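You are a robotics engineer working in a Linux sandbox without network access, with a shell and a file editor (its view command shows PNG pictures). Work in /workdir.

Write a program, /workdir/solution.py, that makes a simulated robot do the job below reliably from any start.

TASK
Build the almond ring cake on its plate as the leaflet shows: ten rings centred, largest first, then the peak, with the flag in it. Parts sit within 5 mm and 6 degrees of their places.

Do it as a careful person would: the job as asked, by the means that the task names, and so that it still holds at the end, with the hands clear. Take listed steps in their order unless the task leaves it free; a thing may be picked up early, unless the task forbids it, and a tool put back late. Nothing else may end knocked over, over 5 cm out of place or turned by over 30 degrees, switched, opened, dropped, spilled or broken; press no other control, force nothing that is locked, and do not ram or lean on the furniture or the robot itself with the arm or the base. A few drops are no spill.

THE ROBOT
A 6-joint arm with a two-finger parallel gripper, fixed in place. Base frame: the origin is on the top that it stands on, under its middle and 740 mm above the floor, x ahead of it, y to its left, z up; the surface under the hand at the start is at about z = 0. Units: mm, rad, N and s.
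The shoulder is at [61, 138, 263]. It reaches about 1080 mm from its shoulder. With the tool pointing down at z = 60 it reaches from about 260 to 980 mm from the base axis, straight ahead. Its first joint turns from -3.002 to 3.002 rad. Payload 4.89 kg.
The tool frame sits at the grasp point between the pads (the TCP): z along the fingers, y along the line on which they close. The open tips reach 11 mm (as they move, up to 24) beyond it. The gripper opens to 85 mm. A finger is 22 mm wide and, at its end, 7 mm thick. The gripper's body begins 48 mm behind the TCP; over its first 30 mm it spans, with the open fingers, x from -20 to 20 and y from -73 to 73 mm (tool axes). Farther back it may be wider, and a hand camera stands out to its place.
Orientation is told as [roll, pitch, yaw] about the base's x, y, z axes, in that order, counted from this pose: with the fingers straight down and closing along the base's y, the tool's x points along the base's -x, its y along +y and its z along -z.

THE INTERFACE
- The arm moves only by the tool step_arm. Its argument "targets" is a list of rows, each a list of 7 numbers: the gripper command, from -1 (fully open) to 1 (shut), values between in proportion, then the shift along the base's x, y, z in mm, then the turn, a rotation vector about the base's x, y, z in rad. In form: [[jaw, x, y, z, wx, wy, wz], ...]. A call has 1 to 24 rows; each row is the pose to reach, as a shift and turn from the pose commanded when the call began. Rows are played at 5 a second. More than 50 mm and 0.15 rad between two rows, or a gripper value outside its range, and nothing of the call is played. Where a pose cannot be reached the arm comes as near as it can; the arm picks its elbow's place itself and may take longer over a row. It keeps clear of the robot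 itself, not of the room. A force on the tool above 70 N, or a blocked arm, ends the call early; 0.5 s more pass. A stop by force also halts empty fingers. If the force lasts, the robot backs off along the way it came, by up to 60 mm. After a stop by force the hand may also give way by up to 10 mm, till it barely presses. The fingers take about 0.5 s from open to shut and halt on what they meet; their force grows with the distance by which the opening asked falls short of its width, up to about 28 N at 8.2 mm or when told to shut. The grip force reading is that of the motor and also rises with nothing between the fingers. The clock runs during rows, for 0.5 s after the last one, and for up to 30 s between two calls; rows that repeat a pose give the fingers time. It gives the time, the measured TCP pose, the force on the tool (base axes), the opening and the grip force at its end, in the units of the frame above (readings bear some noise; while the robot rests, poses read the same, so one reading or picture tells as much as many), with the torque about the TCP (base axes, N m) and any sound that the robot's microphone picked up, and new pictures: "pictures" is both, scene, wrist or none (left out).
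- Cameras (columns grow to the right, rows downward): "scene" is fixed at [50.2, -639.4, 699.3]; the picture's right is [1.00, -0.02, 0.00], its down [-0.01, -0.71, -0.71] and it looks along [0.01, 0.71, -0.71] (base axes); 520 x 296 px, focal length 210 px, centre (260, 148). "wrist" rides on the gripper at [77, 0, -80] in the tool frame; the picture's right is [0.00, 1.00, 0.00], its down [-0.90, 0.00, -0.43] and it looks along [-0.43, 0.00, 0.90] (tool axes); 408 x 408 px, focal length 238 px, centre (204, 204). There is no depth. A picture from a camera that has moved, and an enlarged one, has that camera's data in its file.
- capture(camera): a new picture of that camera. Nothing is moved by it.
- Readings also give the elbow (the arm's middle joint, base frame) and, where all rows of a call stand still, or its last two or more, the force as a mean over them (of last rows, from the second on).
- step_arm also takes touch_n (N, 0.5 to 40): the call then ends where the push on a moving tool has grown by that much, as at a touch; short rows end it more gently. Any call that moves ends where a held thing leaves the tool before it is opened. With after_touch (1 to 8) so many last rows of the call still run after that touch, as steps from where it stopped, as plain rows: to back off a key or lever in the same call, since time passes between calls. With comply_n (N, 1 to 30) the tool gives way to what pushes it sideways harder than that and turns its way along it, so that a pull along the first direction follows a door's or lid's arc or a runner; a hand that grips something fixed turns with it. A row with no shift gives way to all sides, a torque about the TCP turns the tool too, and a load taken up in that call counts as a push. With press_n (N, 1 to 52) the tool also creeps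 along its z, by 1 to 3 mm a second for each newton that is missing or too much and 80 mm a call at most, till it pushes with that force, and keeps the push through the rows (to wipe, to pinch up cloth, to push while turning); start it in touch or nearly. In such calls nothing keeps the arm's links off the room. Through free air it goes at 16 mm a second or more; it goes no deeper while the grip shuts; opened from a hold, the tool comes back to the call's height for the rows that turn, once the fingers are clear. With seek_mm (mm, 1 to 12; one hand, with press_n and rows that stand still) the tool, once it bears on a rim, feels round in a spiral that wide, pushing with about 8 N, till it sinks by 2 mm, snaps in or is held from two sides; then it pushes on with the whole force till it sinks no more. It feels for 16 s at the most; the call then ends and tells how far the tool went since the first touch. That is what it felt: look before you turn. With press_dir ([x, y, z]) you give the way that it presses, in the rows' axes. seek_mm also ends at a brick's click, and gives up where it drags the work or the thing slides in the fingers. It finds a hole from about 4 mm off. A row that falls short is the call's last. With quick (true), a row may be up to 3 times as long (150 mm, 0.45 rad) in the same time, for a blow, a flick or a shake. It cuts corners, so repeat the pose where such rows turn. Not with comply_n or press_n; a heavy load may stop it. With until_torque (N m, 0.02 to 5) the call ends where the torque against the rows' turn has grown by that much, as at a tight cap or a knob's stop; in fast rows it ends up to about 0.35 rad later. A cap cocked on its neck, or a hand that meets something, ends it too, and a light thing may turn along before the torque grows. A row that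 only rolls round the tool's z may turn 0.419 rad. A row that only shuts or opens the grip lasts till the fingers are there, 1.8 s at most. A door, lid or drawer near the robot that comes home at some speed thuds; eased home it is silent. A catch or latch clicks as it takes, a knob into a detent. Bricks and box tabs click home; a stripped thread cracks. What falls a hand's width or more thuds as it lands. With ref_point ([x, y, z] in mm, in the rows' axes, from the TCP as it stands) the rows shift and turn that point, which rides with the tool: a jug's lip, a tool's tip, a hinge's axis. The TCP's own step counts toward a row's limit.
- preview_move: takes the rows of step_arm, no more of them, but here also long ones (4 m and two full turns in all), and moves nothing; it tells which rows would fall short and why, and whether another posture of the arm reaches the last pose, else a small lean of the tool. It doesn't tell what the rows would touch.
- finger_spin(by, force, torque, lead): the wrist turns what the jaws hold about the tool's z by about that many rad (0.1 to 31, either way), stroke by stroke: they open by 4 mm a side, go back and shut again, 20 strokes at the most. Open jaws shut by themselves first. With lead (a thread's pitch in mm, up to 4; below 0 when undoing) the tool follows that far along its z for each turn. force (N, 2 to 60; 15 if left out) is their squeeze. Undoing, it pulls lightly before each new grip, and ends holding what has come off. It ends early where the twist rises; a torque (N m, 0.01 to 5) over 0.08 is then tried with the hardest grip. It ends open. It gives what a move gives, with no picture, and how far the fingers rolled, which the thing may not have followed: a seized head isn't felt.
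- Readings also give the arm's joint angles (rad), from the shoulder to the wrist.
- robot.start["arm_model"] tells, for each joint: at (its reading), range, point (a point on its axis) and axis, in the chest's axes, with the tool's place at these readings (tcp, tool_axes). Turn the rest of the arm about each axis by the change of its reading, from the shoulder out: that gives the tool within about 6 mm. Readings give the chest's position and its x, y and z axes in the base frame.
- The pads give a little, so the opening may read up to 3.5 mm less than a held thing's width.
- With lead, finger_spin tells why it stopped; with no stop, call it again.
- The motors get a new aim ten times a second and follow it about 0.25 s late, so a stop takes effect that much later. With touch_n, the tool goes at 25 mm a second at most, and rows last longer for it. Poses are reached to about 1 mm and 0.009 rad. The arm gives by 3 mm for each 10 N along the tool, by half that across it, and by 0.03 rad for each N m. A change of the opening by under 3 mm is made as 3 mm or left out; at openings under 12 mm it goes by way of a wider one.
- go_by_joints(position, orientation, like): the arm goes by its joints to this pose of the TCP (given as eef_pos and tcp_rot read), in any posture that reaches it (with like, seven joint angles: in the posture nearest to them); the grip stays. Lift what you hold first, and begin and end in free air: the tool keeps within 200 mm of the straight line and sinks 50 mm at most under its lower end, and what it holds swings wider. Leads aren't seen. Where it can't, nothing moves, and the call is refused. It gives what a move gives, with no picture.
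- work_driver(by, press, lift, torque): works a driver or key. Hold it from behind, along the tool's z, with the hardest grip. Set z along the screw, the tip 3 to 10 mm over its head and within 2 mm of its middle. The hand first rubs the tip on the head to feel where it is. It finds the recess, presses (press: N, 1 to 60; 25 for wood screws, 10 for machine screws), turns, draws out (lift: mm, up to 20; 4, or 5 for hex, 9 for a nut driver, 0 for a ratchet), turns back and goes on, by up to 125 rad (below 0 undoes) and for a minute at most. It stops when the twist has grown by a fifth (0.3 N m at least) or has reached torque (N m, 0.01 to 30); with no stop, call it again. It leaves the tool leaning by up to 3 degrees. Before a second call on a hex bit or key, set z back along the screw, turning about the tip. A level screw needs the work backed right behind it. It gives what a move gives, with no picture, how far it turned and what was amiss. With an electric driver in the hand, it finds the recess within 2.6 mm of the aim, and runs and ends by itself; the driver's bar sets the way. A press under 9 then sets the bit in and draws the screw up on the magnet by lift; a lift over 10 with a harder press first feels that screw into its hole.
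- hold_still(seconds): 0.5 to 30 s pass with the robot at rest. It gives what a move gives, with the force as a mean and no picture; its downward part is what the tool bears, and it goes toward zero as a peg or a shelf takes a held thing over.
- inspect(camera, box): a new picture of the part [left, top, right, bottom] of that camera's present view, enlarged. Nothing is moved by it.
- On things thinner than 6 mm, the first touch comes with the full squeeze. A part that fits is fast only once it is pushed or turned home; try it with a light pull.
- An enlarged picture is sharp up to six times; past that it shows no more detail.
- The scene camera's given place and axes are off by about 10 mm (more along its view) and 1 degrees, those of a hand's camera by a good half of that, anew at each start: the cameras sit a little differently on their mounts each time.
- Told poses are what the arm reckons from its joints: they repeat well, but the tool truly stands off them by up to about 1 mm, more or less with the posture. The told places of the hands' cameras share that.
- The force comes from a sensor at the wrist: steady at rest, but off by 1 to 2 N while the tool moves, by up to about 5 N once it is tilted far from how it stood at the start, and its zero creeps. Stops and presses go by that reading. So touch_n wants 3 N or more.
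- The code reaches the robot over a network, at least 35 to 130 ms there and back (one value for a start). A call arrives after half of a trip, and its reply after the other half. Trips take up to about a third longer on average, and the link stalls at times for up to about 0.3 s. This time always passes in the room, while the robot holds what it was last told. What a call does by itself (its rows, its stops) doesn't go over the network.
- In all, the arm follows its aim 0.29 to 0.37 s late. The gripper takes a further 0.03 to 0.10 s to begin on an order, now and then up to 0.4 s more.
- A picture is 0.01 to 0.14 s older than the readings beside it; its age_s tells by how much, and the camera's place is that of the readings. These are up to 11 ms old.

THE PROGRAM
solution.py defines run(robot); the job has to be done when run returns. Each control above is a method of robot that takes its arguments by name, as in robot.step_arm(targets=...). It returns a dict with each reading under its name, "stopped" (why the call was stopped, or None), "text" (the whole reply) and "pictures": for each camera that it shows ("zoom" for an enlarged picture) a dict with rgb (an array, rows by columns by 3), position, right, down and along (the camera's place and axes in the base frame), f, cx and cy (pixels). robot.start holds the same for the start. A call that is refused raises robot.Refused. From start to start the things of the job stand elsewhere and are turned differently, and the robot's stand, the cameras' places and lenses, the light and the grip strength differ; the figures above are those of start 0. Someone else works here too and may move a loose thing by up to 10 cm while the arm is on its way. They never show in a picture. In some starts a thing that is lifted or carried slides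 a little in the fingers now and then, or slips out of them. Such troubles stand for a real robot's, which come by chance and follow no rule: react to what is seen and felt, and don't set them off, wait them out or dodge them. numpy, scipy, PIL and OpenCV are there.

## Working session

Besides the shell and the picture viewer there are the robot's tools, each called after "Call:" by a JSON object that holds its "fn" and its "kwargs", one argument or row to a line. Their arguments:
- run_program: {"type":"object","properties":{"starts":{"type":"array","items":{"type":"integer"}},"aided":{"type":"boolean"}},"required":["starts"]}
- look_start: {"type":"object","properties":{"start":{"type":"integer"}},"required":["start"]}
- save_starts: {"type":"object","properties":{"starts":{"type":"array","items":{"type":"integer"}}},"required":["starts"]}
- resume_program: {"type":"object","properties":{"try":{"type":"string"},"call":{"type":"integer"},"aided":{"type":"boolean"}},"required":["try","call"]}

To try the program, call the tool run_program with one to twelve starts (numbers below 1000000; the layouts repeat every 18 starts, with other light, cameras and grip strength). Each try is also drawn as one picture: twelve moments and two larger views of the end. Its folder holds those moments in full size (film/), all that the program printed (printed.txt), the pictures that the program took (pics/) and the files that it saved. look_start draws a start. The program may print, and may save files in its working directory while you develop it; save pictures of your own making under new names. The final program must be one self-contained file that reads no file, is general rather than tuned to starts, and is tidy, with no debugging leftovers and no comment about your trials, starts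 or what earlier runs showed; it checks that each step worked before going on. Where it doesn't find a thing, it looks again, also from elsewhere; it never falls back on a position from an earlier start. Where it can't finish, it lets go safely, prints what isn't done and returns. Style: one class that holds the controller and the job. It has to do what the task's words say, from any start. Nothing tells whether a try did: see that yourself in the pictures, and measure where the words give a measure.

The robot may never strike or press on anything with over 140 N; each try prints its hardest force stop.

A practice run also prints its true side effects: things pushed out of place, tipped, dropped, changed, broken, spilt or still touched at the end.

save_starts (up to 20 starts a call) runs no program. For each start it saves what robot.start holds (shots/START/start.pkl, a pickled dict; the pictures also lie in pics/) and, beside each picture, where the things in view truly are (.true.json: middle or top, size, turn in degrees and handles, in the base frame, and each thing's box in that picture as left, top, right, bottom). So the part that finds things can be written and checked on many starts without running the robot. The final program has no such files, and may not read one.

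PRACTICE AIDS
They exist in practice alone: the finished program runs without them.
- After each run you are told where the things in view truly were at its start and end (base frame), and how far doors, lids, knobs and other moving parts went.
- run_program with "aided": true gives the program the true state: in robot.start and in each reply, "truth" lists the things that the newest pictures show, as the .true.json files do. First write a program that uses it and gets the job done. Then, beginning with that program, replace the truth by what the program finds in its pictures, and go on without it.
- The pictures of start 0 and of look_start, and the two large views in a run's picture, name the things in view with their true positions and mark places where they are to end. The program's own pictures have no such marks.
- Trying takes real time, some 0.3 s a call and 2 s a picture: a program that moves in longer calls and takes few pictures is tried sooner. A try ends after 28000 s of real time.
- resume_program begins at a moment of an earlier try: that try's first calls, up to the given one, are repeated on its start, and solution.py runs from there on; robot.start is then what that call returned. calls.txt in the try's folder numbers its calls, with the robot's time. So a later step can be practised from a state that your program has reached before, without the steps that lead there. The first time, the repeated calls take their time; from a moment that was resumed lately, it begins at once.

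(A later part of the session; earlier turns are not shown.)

```bash
cd /workdir; ls; ls runs | tail -15; cat dev/r.sh; cat dev/off.py; cat dev/ed.py
```

```text
dev
pics
runs
shots
solution.py
src
src_v0
src_v1
src_v2
src_v3
src_v4
start0
034_start5
034_start6
034_start7
034_start8
034_start9
035_start17
035_start33
035_start36
035_start37
035_start38
035_start4
035_start41
035_start48
035_start53
035_start7
#!/bin/bash
# shortest log: troubles and the verdict
cd /workdir; for d in runs/$(printf %03d $((10#$1)))_start${2:-*}; do echo "== $d"; grep "LOST\|Trying\|Stopped\|Not done\|watchdog\|set_down\|FAILED\|END\|TRUE\|Error\|missing \['" $d/log.txt | cut -c1-${W:-130} | uniq -c | sed 's/^ *1 //'; done
import sys,pickle,json,time,numpy as np,cv2,glob,os
exec(open('/workdir/src/a_head.py').read()+open('/workdir/src/b_arm.py').read()+open('/workdir/src/c_eye.py').read()+open('/workdir/src/d_job.py').read())
np.set_printoptions(precision=1,suppress=True,linewidth=180)
def rundir(r): return glob.glob(f'/workdir/runs/{r}' if isinstance(r,str) and '_' in r else f'/workdir/runs/{int(r):03d}_*')[0]
def builder(s=0):
    return CakeBuilder(Record(start=pickle.load(open(f'/workdir/shots/{s if os.path.exists(f"/workdir/shots/{s}") else s%18}/start.pkl','rb'))))
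def load(r,n,b=None):
    """view n of run r; sets b to the state at that picture"""
    st=pickle.load(open(f'{rundir(r)}/v{n:03d}.pkl','rb'))
    b=b or builder(int(rundir(r).split('start')[-1]))
    b.reading=st['reading']; b.gains=st.get('gains',b.gains); b.least_swing=st.get('least',-np.pi); b.mount=st['mount']; b.leaflet=st['leaflet']; b.level=st['level']; b.hold=st['hold']; b.opening=st['opening']; b.snags=st['snags']
    for p,T in zip([b.plate]+b.parts,st['poses']): p.pose=T
    b.held=next((p for p in b.parts if p.name==st['held']),None)
    v=b.make_view(st['pic']); v.rgb=st['pic']['rgb']; v.truth=st['truth']; v.n=n
    return b,v
def true_of(v,part):
    for t in v.truth or []:
        if 'size' in t and (part.kind=='ring' and t['name']=='almond ring' and abs(t['size'][0]+1-2*part.radius)<3 or part.kind!='ring' and t['name'].endswith(part.kind)): return t
def draw(b,v,items,sc=2):
    im=cv2.resize(v.rgb,None,fx=sc,fy=sc,interpolation=cv2.INTER_CUBIC)
    for part,T in items:
        if T is None: continue
        X,N,ch=outline(part,local(T,b.camera(v)[:3,3]))
        for u in (b.project(v,carry_over(T,X))+.5)*sc:
            if abs(u).max()<5000: cv2.circle(im,(int(u[0]),int(u[1])),1,(0,0,255),-1)
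        e=b.edges(v,part,T,2.); ok=abs(b.misses(e,T))<0.45+0.6*e.pixel
        for u,k in zip((b.project(v,e.places)+.5)*sc,ok): cv2.circle(im,(int(u[0]),int(u[1])),1,(0,255,0) if k else (255,0,255),-1)
    cv2.putText(im,str(v.n),(3,14),0,0.5,(255,0,0),2)
    return im
def sheet(ims,cols=3,out='/workdir/dev/m.png'):
    ims=list(ims)
    while len(ims)%cols: ims.append(ims[0]*0)
    cv2.imwrite(out,np.vstack([np.hstack(ims[i:i+cols]) for i in range(0,len(ims),cols)])[...,::-1])
A,B,C,D,L='/workdir/src/a_head.py','/workdir/src/b_arm.py','/workdir/src/c_eye.py','/workdir/src/d_job.py','/workdir/dev/log.py'
def sub(path, old, new):
    s=open(path).read()
    assert s.count(old)==1, (path, s.count(old), old)
    open(path,'w').write(s.replace(old,new))
def method(path, name, new):
    """replace a whole method"""
    import re
    s=open(path).read()
    i=s.index(f'    def {name}(')
    m=re.search(r'\n(    def |    @|    # ---|\ndef |\nclass )',s[i+5:])
    j=i+5+m.start()+1 if m else len(s)
    open(path,'w').write(s[:i]+(new.strip('\n')+'\n'+('\n' if m else '') if new else '')+s[j:])
```

```bash
cd /workdir; cat src/a_head.py src/b_arm.py
```

```text
"""Builds the almond ring cake: ten rings on the plate, largest first, then the peak and the flag.

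All parts are found with the hand camera by fitting their outlines to the pictures. The camera's
mount is calibrated on the plate's blue line. Poses are 4 x 4 matrices; units are mm, rad and N.
"""
import itertools
from types import SimpleNamespace as Record

import cv2
import numpy as np
from scipy import ndimage
from scipy.spatial.transform import Rotation

UP = np.array([0.0, 0.0, 1.0])
TOOL_DOWN = np.diag([-1.0, 1.0, -1.0, 1.0])
FULLY_OPEN, FINGER_WIDTH = 85.0, 22.0
CAMERA_AT = np.array([77.0, 0.0, -80.0])
CLEAR_SIGHT = np.array([-0.18, 0.0, 0.984])     # middle of the view that the fingers leave free
SIGHT_UPRIGHT = 0.18                            # the pitch at which that view goes straight down
SHOULDER_OUT, SHOULDER_RADIUS = 138.0, 81.0     # the ball that swings round with the first joint
BAKED, RED, BLUE = range(3)                     # colour channels

# Round parts have their origin in the middle of their underside; profiles are (radius, height).
BOARD_TOP = 8.0
PLATE_RADIUS, PLATE_TOP, PLATE_LINE = 95.0, 30.0, 87.4
PLATE_PROFILE = np.array([(40, -PLATE_TOP), (40, -6), (PLATE_RADIUS, -4), (PLATE_RADIUS, 0)])
RING_RADII = range(70, 20, -5)
RING_WALL, RING_HEIGHT = 17.0, 16.0
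RING_PROFILE = np.array([(-17, 0), (-17.2, 8.5), (-15.2, 13.4), (-11, 16), (-6, 16), (-2.2, 13.5),
                         (0, 9), (-0.2, 0)])
PEAK_PROFILE = np.array([(18.9, 0), (19, 10), (17.4, 15.3), (14.8, 19.8), (9.2, 23.8), (4, 25)])
PEAK_RADIUS, PEAK_HEIGHT, PEAK_BORE, PEAK_DOME = 19, 25.0, 2.6, 23.3

# The flag has its origin in its bead, z up the pole and x along the cloth.
BEAD_RADIUS, BEAD_HALF, POLE_RADIUS, PIN_END, POLE_END = 6.5, 7.0, 2.0, -26.5, 40.0
CLOTH_X, CLOTH_Z = (2.0, 12.0, 16.3, 35.2), (14.5, 24.3, 28.6, 38.5)
CLOTH_MIDDLE = np.array([19.0, 0.0, 26.5])
HOLDER_RADIUS, HOLDER_TOP = 10.0, 28.0

# The leaflet has its origin in the middle of its foot edge, x to the reader's right, y behind it.
LEAFLET_HALF, LEAFLET_LENGTH, LEAFLET_DEPTH = 210.0, 307.0, 197.0
LEAFLET_SLOPE = np.array([0.0, np.sin(np.pi / 6), np.cos(np.pi / 6)])
LEAFLET_DRAWINGS = {25: (-160, -80), 45: (0, 80, 160), 58: (-160, -80), 115: range(-160, 161, 80),
                    145: range(-160, 161, 80), 232: (-80, 0, 80, 160)}   # way up the sheet: xs
LEAFLET_GUTTER = 40.0                           # from a drawing's middle to blank paper

# Viewpoints: (heading, distance from the arm, yaw) over the work top; (distance, yaw, lean, side).
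AHEAD = ((0.5, 480, 1.4), (0.45, 800, 0.0), (0.0, 800, 0.0), (0.15, 480, 2.5))
TO_THE_RIGHT = ((-0.4, 450, 1.4), (-0.55, 620, 0.0), (-1.1, 430, 0.0))
CALIBRATION = ((0, 230, 2.2, 0, 0), (0, 200, 1.1, -0.45, 0), (0, 380, 0.3, 0, 0), (0, 200, 0, 0.3, 0.45),
               (120, 280, 0, 0, 0), (-120, 280, 0, 0, 0), (0, 200, -0.8, -0.3, -0.3), (0, 230, -1.9, 0, 0))
ALL_SIDES = ((0, 0.8), (0.6, 0), (0, -0.8), (-0.7, 0))

# How far a fit may go from its start: shifts, turns, and the squash between the pads.
ANYHOW = (30, 30, 10, 0.3, 0.3, 0.5, 0)
FLAT = (30, 30, 20, 0.02, 0.02, 0.5, 0)
LEVEL = (30, 30, 2, 0.02, 0.02, 0.5, 0)
PINCHED_CAKE = (4, 0.6, 4, 0.02, 0.2, 0.03, 0.015)
PINCHED_FLAG = (4, 0.6, 4, 0.1, 0.2, 0.1, 0)
LIKELY, SURE, CERTAIN = 0.4, 0.6, 0.8           # shares of an outline that the pictures bear out
HOLE = 0.33                                     # so much darker than its rim is a hole at least
SAFE_HEIGHT, HOVER, LIFT = 460.0, 40.0, 32.0
APPROACH, LET_GO = 22.0, 3.0                    # heights over its seat: a part is checked, then let go
UPRIGHT, LYING = 0.075, 0.7                     # tilts
TOUCH, SETTLING_ROWS = 4.0, 2
GENTLE = (4.5, 7.0)                             # a grip that holds a baked part and leaves no dent
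TILTS = (0.0, 0.2, -0.2, 0.4, -0.4, 0.55, -0.55, 0.7, -0.7)


def unit(v):
    return v / (np.linalg.norm(v, axis=-1, keepdims=True) + 1e-12)


def wrap(angle):
    return (angle + np.pi) % (2 * np.pi) - np.pi


def pose(position=(0, 0, 0), turn=(0, 0, 0)):
    """The pose at a position, turned by a rotation vector."""
    result = np.eye(4)
    result[:3, :3] = cv2.Rodrigues(np.array(turn, float))[0]
    result[:3, 3] = position
    return result


def spin(yaw=0.0, pitch=0.0, roll=0.0):
    return pose(turn=(0, 0, yaw)) @ pose(turn=(0, pitch, 0)) @ pose(turn=(roll, 0, 0))


def carry_over(frame, points):
    """Points of a frame, told in the frame's parent."""
    return np.asarray(points, float) @ frame[:3, :3].T + frame[:3, 3]


def local(frame, points):
    return (np.asarray(points, float) - frame[:3, 3]) @ frame[:3, :3]


def tilt_of(frame):
    return np.arccos(np.clip(frame[2, 2], -1, 1))


def righted(frame):
    """The frame after the least turn about its origin that sets its z upright."""
    result = pose(turn=unit(np.cross(frame[:3, 2], UP)) * tilt_of(frame)) @ frame
    result[:3, 3] = frame[:3, 3]
    return result


def spokes(count):
    angles = np.linspace(0, 2 * np.pi, count, endpoint=False)
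    return np.stack([np.cos(angles), np.sin(angles), np.zeros(count)], 1)


def grid(xs, ys, zs):
    return np.array(list(itertools.product(xs, ys, zs)), float)


def balls(centres, radius):
    return np.column_stack([centres, np.full(len(centres), radius)])


def tip_reach(opening):
    """How far the finger tips reach beyond the TCP; they swing forward as they close."""
    return np.sqrt(57.0 ** 2 - (opening / 2 - 6) ** 2) - 32.8


def make_part(kind, radius, seat=0.0):
    """A part with its height over the plate, its profile and the balls (x, y, z, radius) in it."""
    profile = None
    if kind == "ring":
        profile = RING_PROFILE + (radius, 0)
        body = balls(spokes(int(radius * 0.7)) * (radius - 8.5) + 8 * UP, 8.5)
    elif kind == "peak":
        profile = PEAK_PROFILE
        body = np.vstack([balls(spokes(10) * 11 + 8 * UP, 8), balls([15 * UP], 10)])
    elif kind == "flag":
        body = np.vstack([balls(grid([0], [0], np.linspace(-24, 38, 16)), 2), balls([0 * UP], 6.5),
                          balls(grid(np.linspace(4, 33, 8), [0], np.linspace(15.5, 37.5, 6)), 1)])
    else:
        profile, body = PLATE_PROFILE, None
    name = f"{2 * radius} mm ring" if kind == "ring" else kind
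    return Record(kind=kind, name=name, radius=radius, seat=seat, profile=profile, body=body,
                  pose=None)


def round_outline(part, eye):
    """The silhouette of a ring or the peak: points and outward normals, in the part's frame."""
    radial = spokes(96 if part.radius > 40 else 72)
    slope = np.arctan2(part.profile[:, 0] - (radial @ eye)[:, None], eye[2] - part.profile[:, 1])
    sides = [(slope.argmax(1), 1)] + [(slope.argmin(1), -1)] * (part.kind == "ring")
    points, normals = [], []
    for corner, sign in sides:
        angle = slope[np.arange(len(radial)), corner][:, None]
        points.append(radial * part.profile[corner, :1] + UP * part.profile[corner, 1:])
        normals.append(sign * (radial * np.cos(angle) + UP * np.sin(angle)))
    points, normals = np.vstack(points), np.vstack(normals)
    sight = unit(points - eye)
    depths = np.linspace(-45, 45, 46)[:, None]
    probes = (points + 0.7 * normals)[:, None] + sight[:, None] * depths
    hidden = (round_distance(part, probes, exact=True) < 0).any(1)
    points, normals = points[~hidden], normals[~hidden]
    if part.kind == "peak" and unit(eye)[2] > 0.96:
        points = np.vstack([points, spokes(32) * PEAK_BORE + 23.5 * UP])
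        normals = np.vstack([normals, -spokes(32)])
    return points, normals, np.full(len(points), BAKED)


def round_distance(part, points, exact=False):
    """Distance of points from a round part, below zero inside; without exact, corners are square."""
    radius, height = np.hypot(points[..., 0], points[..., 1]), points[..., 2]
    outer, inner = part.radius, part.radius - RING_WALL if part.kind == "ring" else -part.radius
    if exact and part.kind == "ring":
        outer = np.interp(height, part.profile[:3:-1, 1], part.profile[:3:-1, 0])
        inner = np.interp(height, part.profile[:4, 1], part.profile[:4, 0])
    elif exact:
        outer = np.interp(height, part.profile[:, 1], part.profile[:, 0])
    across = np.maximum(radius - outer, inner - radius)
    along = np.maximum(height - part.profile[:, 1].max(), part.profile[:, 1].min() - height)
    outside = np.hypot(np.maximum(across, 0), np.maximum(along, 0))
    return outside + np.minimum(np.maximum(across, along), 0)


def edge_normals(points, tangents, outward, eye):
    normals = unit(np.cross(tangents, points - eye))
    return normals * np.sign((normals * outward).sum(-1, keepdims=True))


def plate_outline(eye):
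    """The middle of the plate's broad blue line."""
    radial = spokes(180)
    points = radial * PLATE_LINE
    return points, edge_normals(points, np.cross(UP, radial), radial, eye), np.full(180, BLUE)


def edge_on(eye, angle):
    """Whether an eye, told in the flag's frame, is within an angle of the cloth's plane."""
    return abs(unit(eye - CLOTH_MIDDLE)[1]) < angle


def flag_outline(eye):
    """The sides and ends of pin, bead and pole, and the borders of the cloth's red fields."""
    side = unit(np.cross(UP, eye))
    pieces = []
    for radius, low, high in ((POLE_RADIUS, PIN_END + 4, -BEAD_HALF - 2),
                              (BEAD_RADIUS, 1 - BEAD_HALF, BEAD_HALF - 1),
                              (POLE_RADIUS, BEAD_HALF + 2, POLE_END - 1)):
        for sign in (-1, 1):
            points = np.outer(np.linspace(low, high, 10), UP) + sign * radius * side
            pieces.append((points, UP, sign * side, BAKED))
    pieces.append((PIN_END * UP + np.outer([-0.4, 0, 0.4], side), side, -UP, BAKED))
    across = np.array([1.0, 0.0, 0.0])
    for (x0, x1), (z0, z1) in itertools.product(np.reshape(CLOTH_X, (2, 2)), np.reshape(CLOTH_Z, (2, 2))):
        xs, zs = np.arange(x0 + 2, x1 - 1, 2.5), np.linspace(z0 + 1.5, z1 - 1.5, 4)
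        pieces += [(grid(xs, [0], [z0]), across, -UP, RED), (grid(xs, [0], [z1]), across, UP, RED),
                   (grid([x1], [0], zs), UP, across, RED)]
        if x0 > POLE_RADIUS:
            pieces.append((grid([x0], [0], zs), UP, -across, RED))
    points = np.vstack([piece[0] for piece in pieces])
    normals = np.vstack([edge_normals(*piece[:3], eye) for piece in pieces])
    channels = np.concatenate([np.full(len(piece[0]), piece[3]) for piece in pieces])
    probes = points[:, None] + unit(points - eye)[:, None] * np.linspace(-30, 30, 41)[:, None]
    hidden = ((np.hypot(probes[..., 0], probes[..., 1]) < BEAD_RADIUS - 0.5)
              & (abs(probes[..., 2]) < BEAD_HALF + 0.5)).any(1)
    if edge_on(eye, 0.2):
        hidden |= channels == RED
    return points[~hidden], normals[~hidden], channels[~hidden]


def outline(part, eye):
    if part.kind == "plate":
        return plate_outline(eye)
    return flag_outline(eye) if part.kind == "flag" else round_outline(part, eye)


def camera_pose(picture):
    axes = np.stack([picture["right"], picture["down"], picture["along"]], 1)
    return pose(picture["position"], Rotation.from_matrix(axes).as_rotvec())


def white_balance(picture):
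    """Gains that bring the brightest things in a picture to the same light grey at every start."""
    colours = picture["rgb"].reshape(-1, 3).astype(np.float32)
    colours = colours[colours.max(1) < 250]
    return 225 / colours[colours.min(1) >= np.percentile(colours.min(1), 97)].mean(0)


def sample(image, pixels):
    """An image's values at pixel places of any shape; zero outside it."""
    if not pixels.size:
        return np.zeros(pixels.shape[:-1] + image.shape[2:], np.float32)
    flat = np.clip(pixels.reshape(-1, pixels.shape[-2], 2), -9, 9999).astype(np.float32)
    values = cv2.remap(image, flat, None, cv2.INTER_LINEAR)
    return values.reshape(pixels.shape[:-1] + image.shape[2:])


def pinch(frame, tilt, width, depth):
    """The tool pose that closes along the frame's y on its origin, the tips depth below that.

    The tool leans by tilt about the closing line; the origin stays well within the pads.
    """
    side, slope = (1 if tilt >= 0 else -1), np.tan(abs(tilt)) + 1e-9
    down, inward = np.array([-np.sin(tilt), 0, np.cos(tilt)]), side * np.array([np.cos(tilt), 0, np.sin(tilt)])
    corner = np.array([-side * FINGER_WIDTH / 2, 0, tip_reach(width)])
    span = (-depth * slope, min(depth / slope, FINGER_WIDTH / np.cos(tilt) - depth * slope))
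    return frame @ spin(0, tilt) @ TOOL_DOWN @ pose(depth * down - corner - np.mean(span) * inward)


def hand_boxes(opening):
    """Point sets in the tool frame whose hulls cover the fingers and their links."""
    gap, tip = opening / 2, tip_reach(opening)
    finger = [grid((-12, 12), (gap - 0.8, gap + 8), (tip + 0.5, tip - 40)),
              np.vstack([grid((-10, 10), (gap, gap + 13), [tip - 8]),
                         grid((-15, 15), (gap - 2, gap + 18), (tip - 36, tip - 60))]),
              np.vstack([grid((-19, 19), (gap - 2, gap + 34), [tip - 45]),
                         grid((-19, 19), (min(gap - 2, 22), 73), [-60])])]
    return finger + [box * (1, -1, 1) for box in finger] + [grid((-23, 23), (-35, 35), (-48, -62))]


def finger_balls(opening):
    gap, tip = opening / 2, tip_reach(opening)
    finger = np.vstack([balls(grid((-8, 0, 8), [gap + 3.5], tip - np.array([3.5, 10, 17])), 3.5),
                        balls(grid((-5, 5), [gap + 6], (tip - 25, tip - 35)), 6),
                        balls(grid([0], [gap + 13], [tip - 50]), 15)])
    return np.vstack([finger, finger * (1, -1, 1, 1)])


def hand_balls(opening):
    """Balls in the tool frame that cover fingers, gripper and camera."""
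    return np.vstack([finger_balls(opening), balls(grid([0], (-50, -17, 17, 50), [-62]), 25),
                      balls(grid([0], [0], (-100, -130, -160, -195)), 43),
                      balls([CAMERA_AT + (4, 0, -9)], 27), balls([(50, 0, -105)], 18)])


def part_distance(part, points, exact=False):
    """Distance of points (base frame) from a part."""
    points = local(part.pose, points)
    if part.kind != "flag":
        return round_distance(part, points, exact)
    x, y, z = np.moveaxis(points, -1, 0)

    def beyond(value, low, high):
        return np.maximum(np.maximum(low - value, value - high), 0)

    radius = np.hypot(x, y)
    pole = np.hypot(radius, beyond(z, PIN_END + 2, POLE_END - 2)) - POLE_RADIUS
    bead = np.hypot(np.maximum(radius - 4, 0), beyond(z, 2.5 - BEAD_HALF, BEAD_HALF - 2.5)) - 2.5
    cloth = np.sqrt(beyond(x, 0, CLOTH_X[-1]) ** 2 + y ** 2 + beyond(z, CLOTH_Z[0], CLOTH_Z[-1]) ** 2)
    return np.minimum(np.minimum(pole, bead), cloth - 0.5)


def headroom(hold):
    """How far above its seat the flag, held so, has to be let go, for the fingers to clear the peak."""
    fingers = finger_balls(2 * BEAD_RADIUS)
    centres = local(hold, fingers[:, :3]) + (BEAD_HALF + PEAK_DOME) * UP
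    squares = (PEAK_DOME + fingers[:, 3] + 3) ** 2 - (centres[:, :2] ** 2).sum(1)
    return (np.sqrt(squares[squares > 0]) - centres[squares > 0, 2]).max(initial=1.5)


def leaflet_distance(leaflet, points):
    """Distance of points from the wedge that the leaflet and its stand fill."""
    points = local(leaflet, points)
    section = points[..., 1:]
    corners = np.array([(0, 0), LEAFLET_LENGTH * LEAFLET_SLOPE[1:], (LEAFLET_DEPTH, 0)])
    nearest, inside = np.inf, True
    for first, second in zip(corners[:-1], corners[1:]):
        side, offset = second - first, section - first
        share = np.clip(offset @ side / (side @ side), 0, 1)
        nearest = np.minimum(nearest, np.linalg.norm(offset - share[..., None] * side, axis=-1))
        inside = inside & (side[0] * offset[..., 1] < side[1] * offset[..., 0])
    return np.hypot(np.where(inside, 0, nearest), np.maximum(abs(points[..., 0]) - LEAFLET_HALF, 0))


class CakeBuilder:
    """Drives the arm and the hand camera through the job. A step that fails raises RuntimeError."""

    def __init__(self, robot):
        self.robot = robot
        self.reading = robot.start
        self.arm = self.measure_arm(robot.start)
        self.opening = FULLY_OPEN               # as asked
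        self.mount = np.eye(4)                  # the camera's true pose in its told one
        self.hand_in_camera = np.linalg.inv(camera_pose(robot.start["pictures"]["wrist"])) @ self.hand
        self.gains = white_balance(robot.start["pictures"]["wrist"])
        self.leaflet = self.leaflet_home = None
        self.least_swing = min(robot.start["joint angles"][0] - 0.05, -0.25)    # till the leaflet is found
        self.plate = make_part("plate", PLATE_RADIUS)
        rings = [make_part("ring", radius, level * RING_HEIGHT) for level, radius in enumerate(RING_RADII)]
        self.peak = make_part("peak", PEAK_RADIUS, len(rings) * RING_HEIGHT)
        self.flag = make_part("flag", 45, self.peak.seat + PEAK_HEIGHT + BEAD_HALF)
        self.parts = rings + [self.peak, self.flag]
        self.level = 0                          # so many parts are in their places
        self.tries = 0                          # at the next part
        self.misses_with_hold = 0
        self.cake_in_doubt = False
        self.held = None
        self.hold = None                        # the held part's pose in the tool frame
        self.holder = np.zeros((0, 4))          # balls that fill the flag's holder
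        self.snags = np.zeros((0, 4))           # balls where the fingers have met something
        self.first_places = []

    # ------------------------------------------------------------------ the arm and the room

    @staticmethod
    def measure_arm(start):
        model = start["arm_model"]
        point, axis = np.array(model["point"], float), np.array(model["axis"], float)

        def link(first, second):
            return np.linalg.norm(np.cross(point[second] - point[first], axis[1]))

        return Record(base=point[0] + start["chest position"], upper=link(1, 3), fore=link(3, 4),
                      upper_offset=(point[1] - point[0]) @ axis[1],
                      fore_offset=(point[3] - point[0]) @ axis[1],
                      offset=(point[5] - point[0]) @ axis[1],
                      wrist=abs((point[6] - point[5]) @ axis[5]),
                      hand=(np.array(model["tcp"]) - point[5]) @ axis[6],
                      limits=np.delete(np.array(model["range"], float), 2, axis=0))

    @property
    def hand(self):
        return pose(self.reading["eef_pos"]) @ spin(*self.reading["tcp_rot"][::-1]) @ TOOL_DOWN

    def posture(self, hands):
        """For an array of tool poses: wrist angles, whether the arm gets there, balls on its links."""
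        arm = self.arm
        centre = hands[:, :3, 3] - arm.hand * hands[:, :3, 2] - arm.base
        spread = np.maximum(np.hypot(centre[:, 0], centre[:, 1]), arm.offset + 1)
        swing = np.arctan2(centre[:, 1], centre[:, 0]) - np.arcsin(arm.offset / spread)
        ahead = np.stack([np.cos(swing), np.sin(swing), 0 * swing], 1)
        left = np.cross(UP, ahead)
        turn = np.stack([ahead, left, 0 * ahead + UP], 1) @ hands[:, :3, :3] @ TOOL_DOWN[:3, :3]
        pitch = np.arctan2(turn[:, 0, 2], turn[:, 2, 2])
        roll = np.arcsin(np.clip(-turn[:, 1, 2], -1, 1))
        twist = np.arctan2(turn[:, 1, 0], turn[:, 1, 1])
        out = np.sqrt(spread ** 2 - arm.offset ** 2) - arm.wrist * np.cos(pitch)
        high = centre[:, 2] + arm.wrist * np.sin(pitch)
        stretch = (out ** 2 + high ** 2 - arm.upper ** 2 - arm.fore ** 2) / (2 * arm.upper * arm.fore)
        bend = np.arccos(np.clip(stretch, -1, 1))
        lean = np.arctan2(out, high) - np.arctan2(arm.fore * np.sin(bend), arm.upper + arm.fore * np.cos(bend))
        joints = np.stack([swing, lean, bend, lean + bend - pitch, np.pi / 2 - roll, -twist], 1)
        able = ((joints > arm.limits[:, 0] + 0.12) & (joints < arm.limits[:, 1] - 0.12)).all(1)
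        able &= (bend > 0.25) & (abs(roll) < 1.15) & (swing > self.least_swing)
        able &= (out > 90) & (np.hypot(out, high) > 180) & ((lean > -0.25) | (swing < 0.3))   # its own body
        elbow = arm.upper * (ahead * np.sin(lean)[:, None] + UP * np.cos(lean)[:, None])
        wrist = ahead * out[:, None] + UP * high[:, None]
        links = [(left * arm.upper_offset, elbow + left * arm.upper_offset, 52, 16),
                 (elbow + left * 25, elbow + left * (arm.upper_offset + 10), 58, 5),
                 (elbow + left * arm.fore_offset, wrist + left * arm.fore_offset, 42, 16),
                 (wrist - left * 15, wrist + left * arm.offset, 43, 7),
                 (wrist + left * arm.offset + 0.1 * (wrist + left * arm.offset - centre), centre, 43, 5)]
        centres = np.concatenate([np.linspace(a, b, count, axis=1) for a, b, _, count in links], 1)
        radii = np.concatenate([np.full(count, radius) for _, _, radius, count in links])
        return Record(angles=np.stack([swing, pitch, roll, twist], 1), able=able,
                      centres=centres + arm.base, radii=radii)

    def swing_limit(self, leaflet, margin):
        """How far the first joint may turn to the right before the shoulder nears a leaflet."""
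        swings = np.linspace(0, -np.pi, 180)
        shoulders = self.arm.base + SHOULDER_OUT * np.stack([-np.sin(swings), np.cos(swings), 0 * swings], 1)
        return swings[leaflet_distance(leaflet, shoulders) < SHOULDER_RADIUS + margin].max(initial=-np.pi)

    def note_leaflet(self, leaflet):
        """Notes the leaflet's place, and keeps the shoulder well off it if it stands in its sweep."""
        in_sweep = self.swing_limit(leaflet, 5.0) > -np.pi
        self.leaflet, self.least_swing = leaflet, self.swing_limit(leaflet, 12.0) if in_sweep else -np.pi

    def things(self, but=None):
        return [part for part in [self.plate] + self.parts
                if part.pose is not None and part is not self.held and part is not but]

    def distance_from_things(self, points, but=None):
        nearest = np.full(points.shape[:-1], np.inf)
        for part in self.things(but):
            nearest = np.minimum(nearest, part_distance(part, points))
        return nearest

    def clearance(self, hands, opening=None, at_work=False):
        """For tool poses: the room round arm, hand and load; minus infinity if out of reach.

        At work the fingers and the load are meant to be near things and count for the leaflet only.
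        """
        hands = np.asarray(hands)
        opening = self.opening if opening is None else opening
        shape, close = hand_balls(opening), len(finger_balls(opening))
        if self.held is not None:
            load = np.column_stack([carry_over(self.hold, self.held.body[:, :3]), self.held.body[:, 3]])
            shape, close = np.vstack([load, shape]), close + len(load)
        arm = self.posture(hands)
        centres = shape[:, :3] @ hands[:, :3, :3].transpose(0, 2, 1) + hands[:, None, :3, 3]
        centres, radii = np.concatenate([centres, arm.centres], 1), np.append(shape[:, 3], arm.radii)
        first = close if at_work else 0
        room = np.minimum(self.distance_from_things(centres[:, first:]), centres[:, first:, 2] - BOARD_TOP)
        room = (room - radii[first:]).min(1)
        if self.leaflet is not None:
            room = np.minimum(room, (leaflet_distance(self.leaflet, centres) - radii).min(1))
        return np.where(arm.able, room, -np.inf)

    # ------------------------------------------------------------------ moving

    def play(self, hands, touch=None, let_go=False):
        """Moves through tool poses, and opens at the last if asked; tells whether a touch ended it."""
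        steps = [(self.opening, hand) for hand in hands + hands[-1:] * SETTLING_ROWS]
        steps += [(min(self.reading["opening"] + 12, FULLY_OPEN), hands[-1])] * 2 * let_go
        extra = {} if touch is None else {"touch_n": touch}
        for first in range(0, len(steps), 24):
            now, rows = self.hand, []
            for opening, hand in steps[first:first + 24]:
                turn = Rotation.from_matrix(hand[:3, :3] @ now[:3, :3].T).as_rotvec()
                rows.append([1 - 2 * opening / FULLY_OPEN, *(hand - now)[:3, 3], *turn])
            self.reading = self.robot.step_arm(targets=np.array(rows).tolist(), **extra)
            if opening != self.opening and not self.reading["stopped"]:
                self.held.pose, self.held, self.opening = hand @ self.hold, None, opening
            if self.held is not None and not self.holding():
                self.lose()
            if self.reading["stopped"] and touch is None:
                raise RuntimeError(f"a move ended early ({self.reading['stopped']})")
            if self.reading["stopped"]:
                return True
            if np.linalg.norm((self.hand - hand)[:3, 3]) > 8:
                raise RuntimeError("the arm fell short of its goal")
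        return False

    def line(self, start, goal, step):
        """Tool poses along a straight line, with the wrist's joints turning evenly."""
        first, last = self.posture(np.array([start, goal])).angles
        shift = goal[:3, 3] - start[:3, 3]
        count = int(np.ceil(max(np.linalg.norm(shift) / step, abs(last - first).sum() / 0.125, 1)))
        shares = np.arange(1, count + 1) / count
        hands = []
        for share in shares:
            swing, pitch, roll, twist = first + share * (last - first)
            hands.append(pose(start[:3, 3] + share * shift) @ spin(swing, pitch, roll) @ spin(twist) @ TOOL_DOWN)
        return hands

    def move(self, goal, step=20.0, touch=None):
        return self.play(self.line(self.hand, goal, step), touch)

    def rise(self, by, step=10.0):
        """Goes straight up, by as much of the way as the arm's reach allows."""
        heights = np.linspace(0, by, int(np.ceil(by / step)) + 1)[1:]
        hands = np.array([pose(height * UP) @ self.hand for height in heights])
        self.play(list(hands[np.logical_and.accumulate(self.posture(hands).able | (heights <= 30))]))

    def route(self, start, goal):
        """A clear way: up, across and down. A load is carried low, a free hand goes the short way."""
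        ends = self.clearance([start, goal])
        low, end = start[2, 3], goal[2, 3]
        lifts = np.array([0, 20, 45, 80, 125, 180, 250, 330])
        loaded = self.held is not None
        step, margin = (28, 10) if loaded else (42, 20)

        def cost(heights):
            first, second = heights
            if loaded:
                return first + second + 2 * abs(first - second)
            across = np.linalg.norm(goal[:2, 3] - start[:2, 3])
            return first - low + abs(second - end) + np.hypot(across, first - second)

        seconds = np.unique(np.append(low + lifts, end + lifts))
        for first, second in sorted(itertools.product(low + lifts, seconds), key=cost):
            corners = [start, pose((first - low) * UP) @ start, pose((second - end) * UP) @ goal, goal]
            way = []
            for a, b in zip(corners[:-1], corners[1:]):
                if not np.allclose(a, b):
                    way += self.line(a, b, 12)
            room = self.clearance(way + [goal])
            if room[np.isfinite(room).argmax():].min() > min(margin, ends[np.isfinite(ends)].min(initial=99) - 2):
                return [hand for a, b in zip(corners[:-1], corners[1:]) if not np.allclose(a, b)
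                        for hand in self.line(a, b, step) + [b]] or [goal]
        return None

    def travel(self, goal):
        """Goes to a pose by a clear way; if need be, by way of a place above it and farther out."""
        way, outward = self.route(self.hand, goal), unit((goal[:3, 3] - self.arm.base) * (1, 1, 0))
        for out, up in itertools.product((120, 240, -120), (60, 160)):
            if way is None:
                stop = pose(out * outward + up * UP) @ goal
                legs = self.route(self.hand, stop), self.route(stop, goal)
                way = legs[0] + legs[1] if all(legs) and self.clearance([stop])[0] > 20 else None
        if way is None:
            raise RuntimeError("there is no clear way for the arm")
        self.play(way)

    def set_opening(self, opening, rows=2):
        self.opening = float(np.clip(opening, 0, FULLY_OPEN))
        row = [1 - 2 * self.opening / FULLY_OPEN] + [0.0] * 6
        self.reading = self.robot.step_arm(targets=[row] * rows)

    def holding(self):
        return self.reading["gripper_force"] > 1.0 and self.reading["opening"] > self.opening + 0.3

    def lose(self):
        """Notes that the held part is gone, about under where it was."""
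        part, self.held = self.held, None
        position = (self.hand @ self.hold)[:3, 3]
        over_cake = self.on_plate(pose(position), self.parts[self.level].radius - PLATE_RADIUS)
        part.pose = pose((*position[:2], self.cake_top() if over_cake else BOARD_TOP))
        self.cake_in_doubt |= self.on_plate(part.pose, part.radius + 30)
        raise RuntimeError(f"the {part.name} slipped out of the fingers")
```

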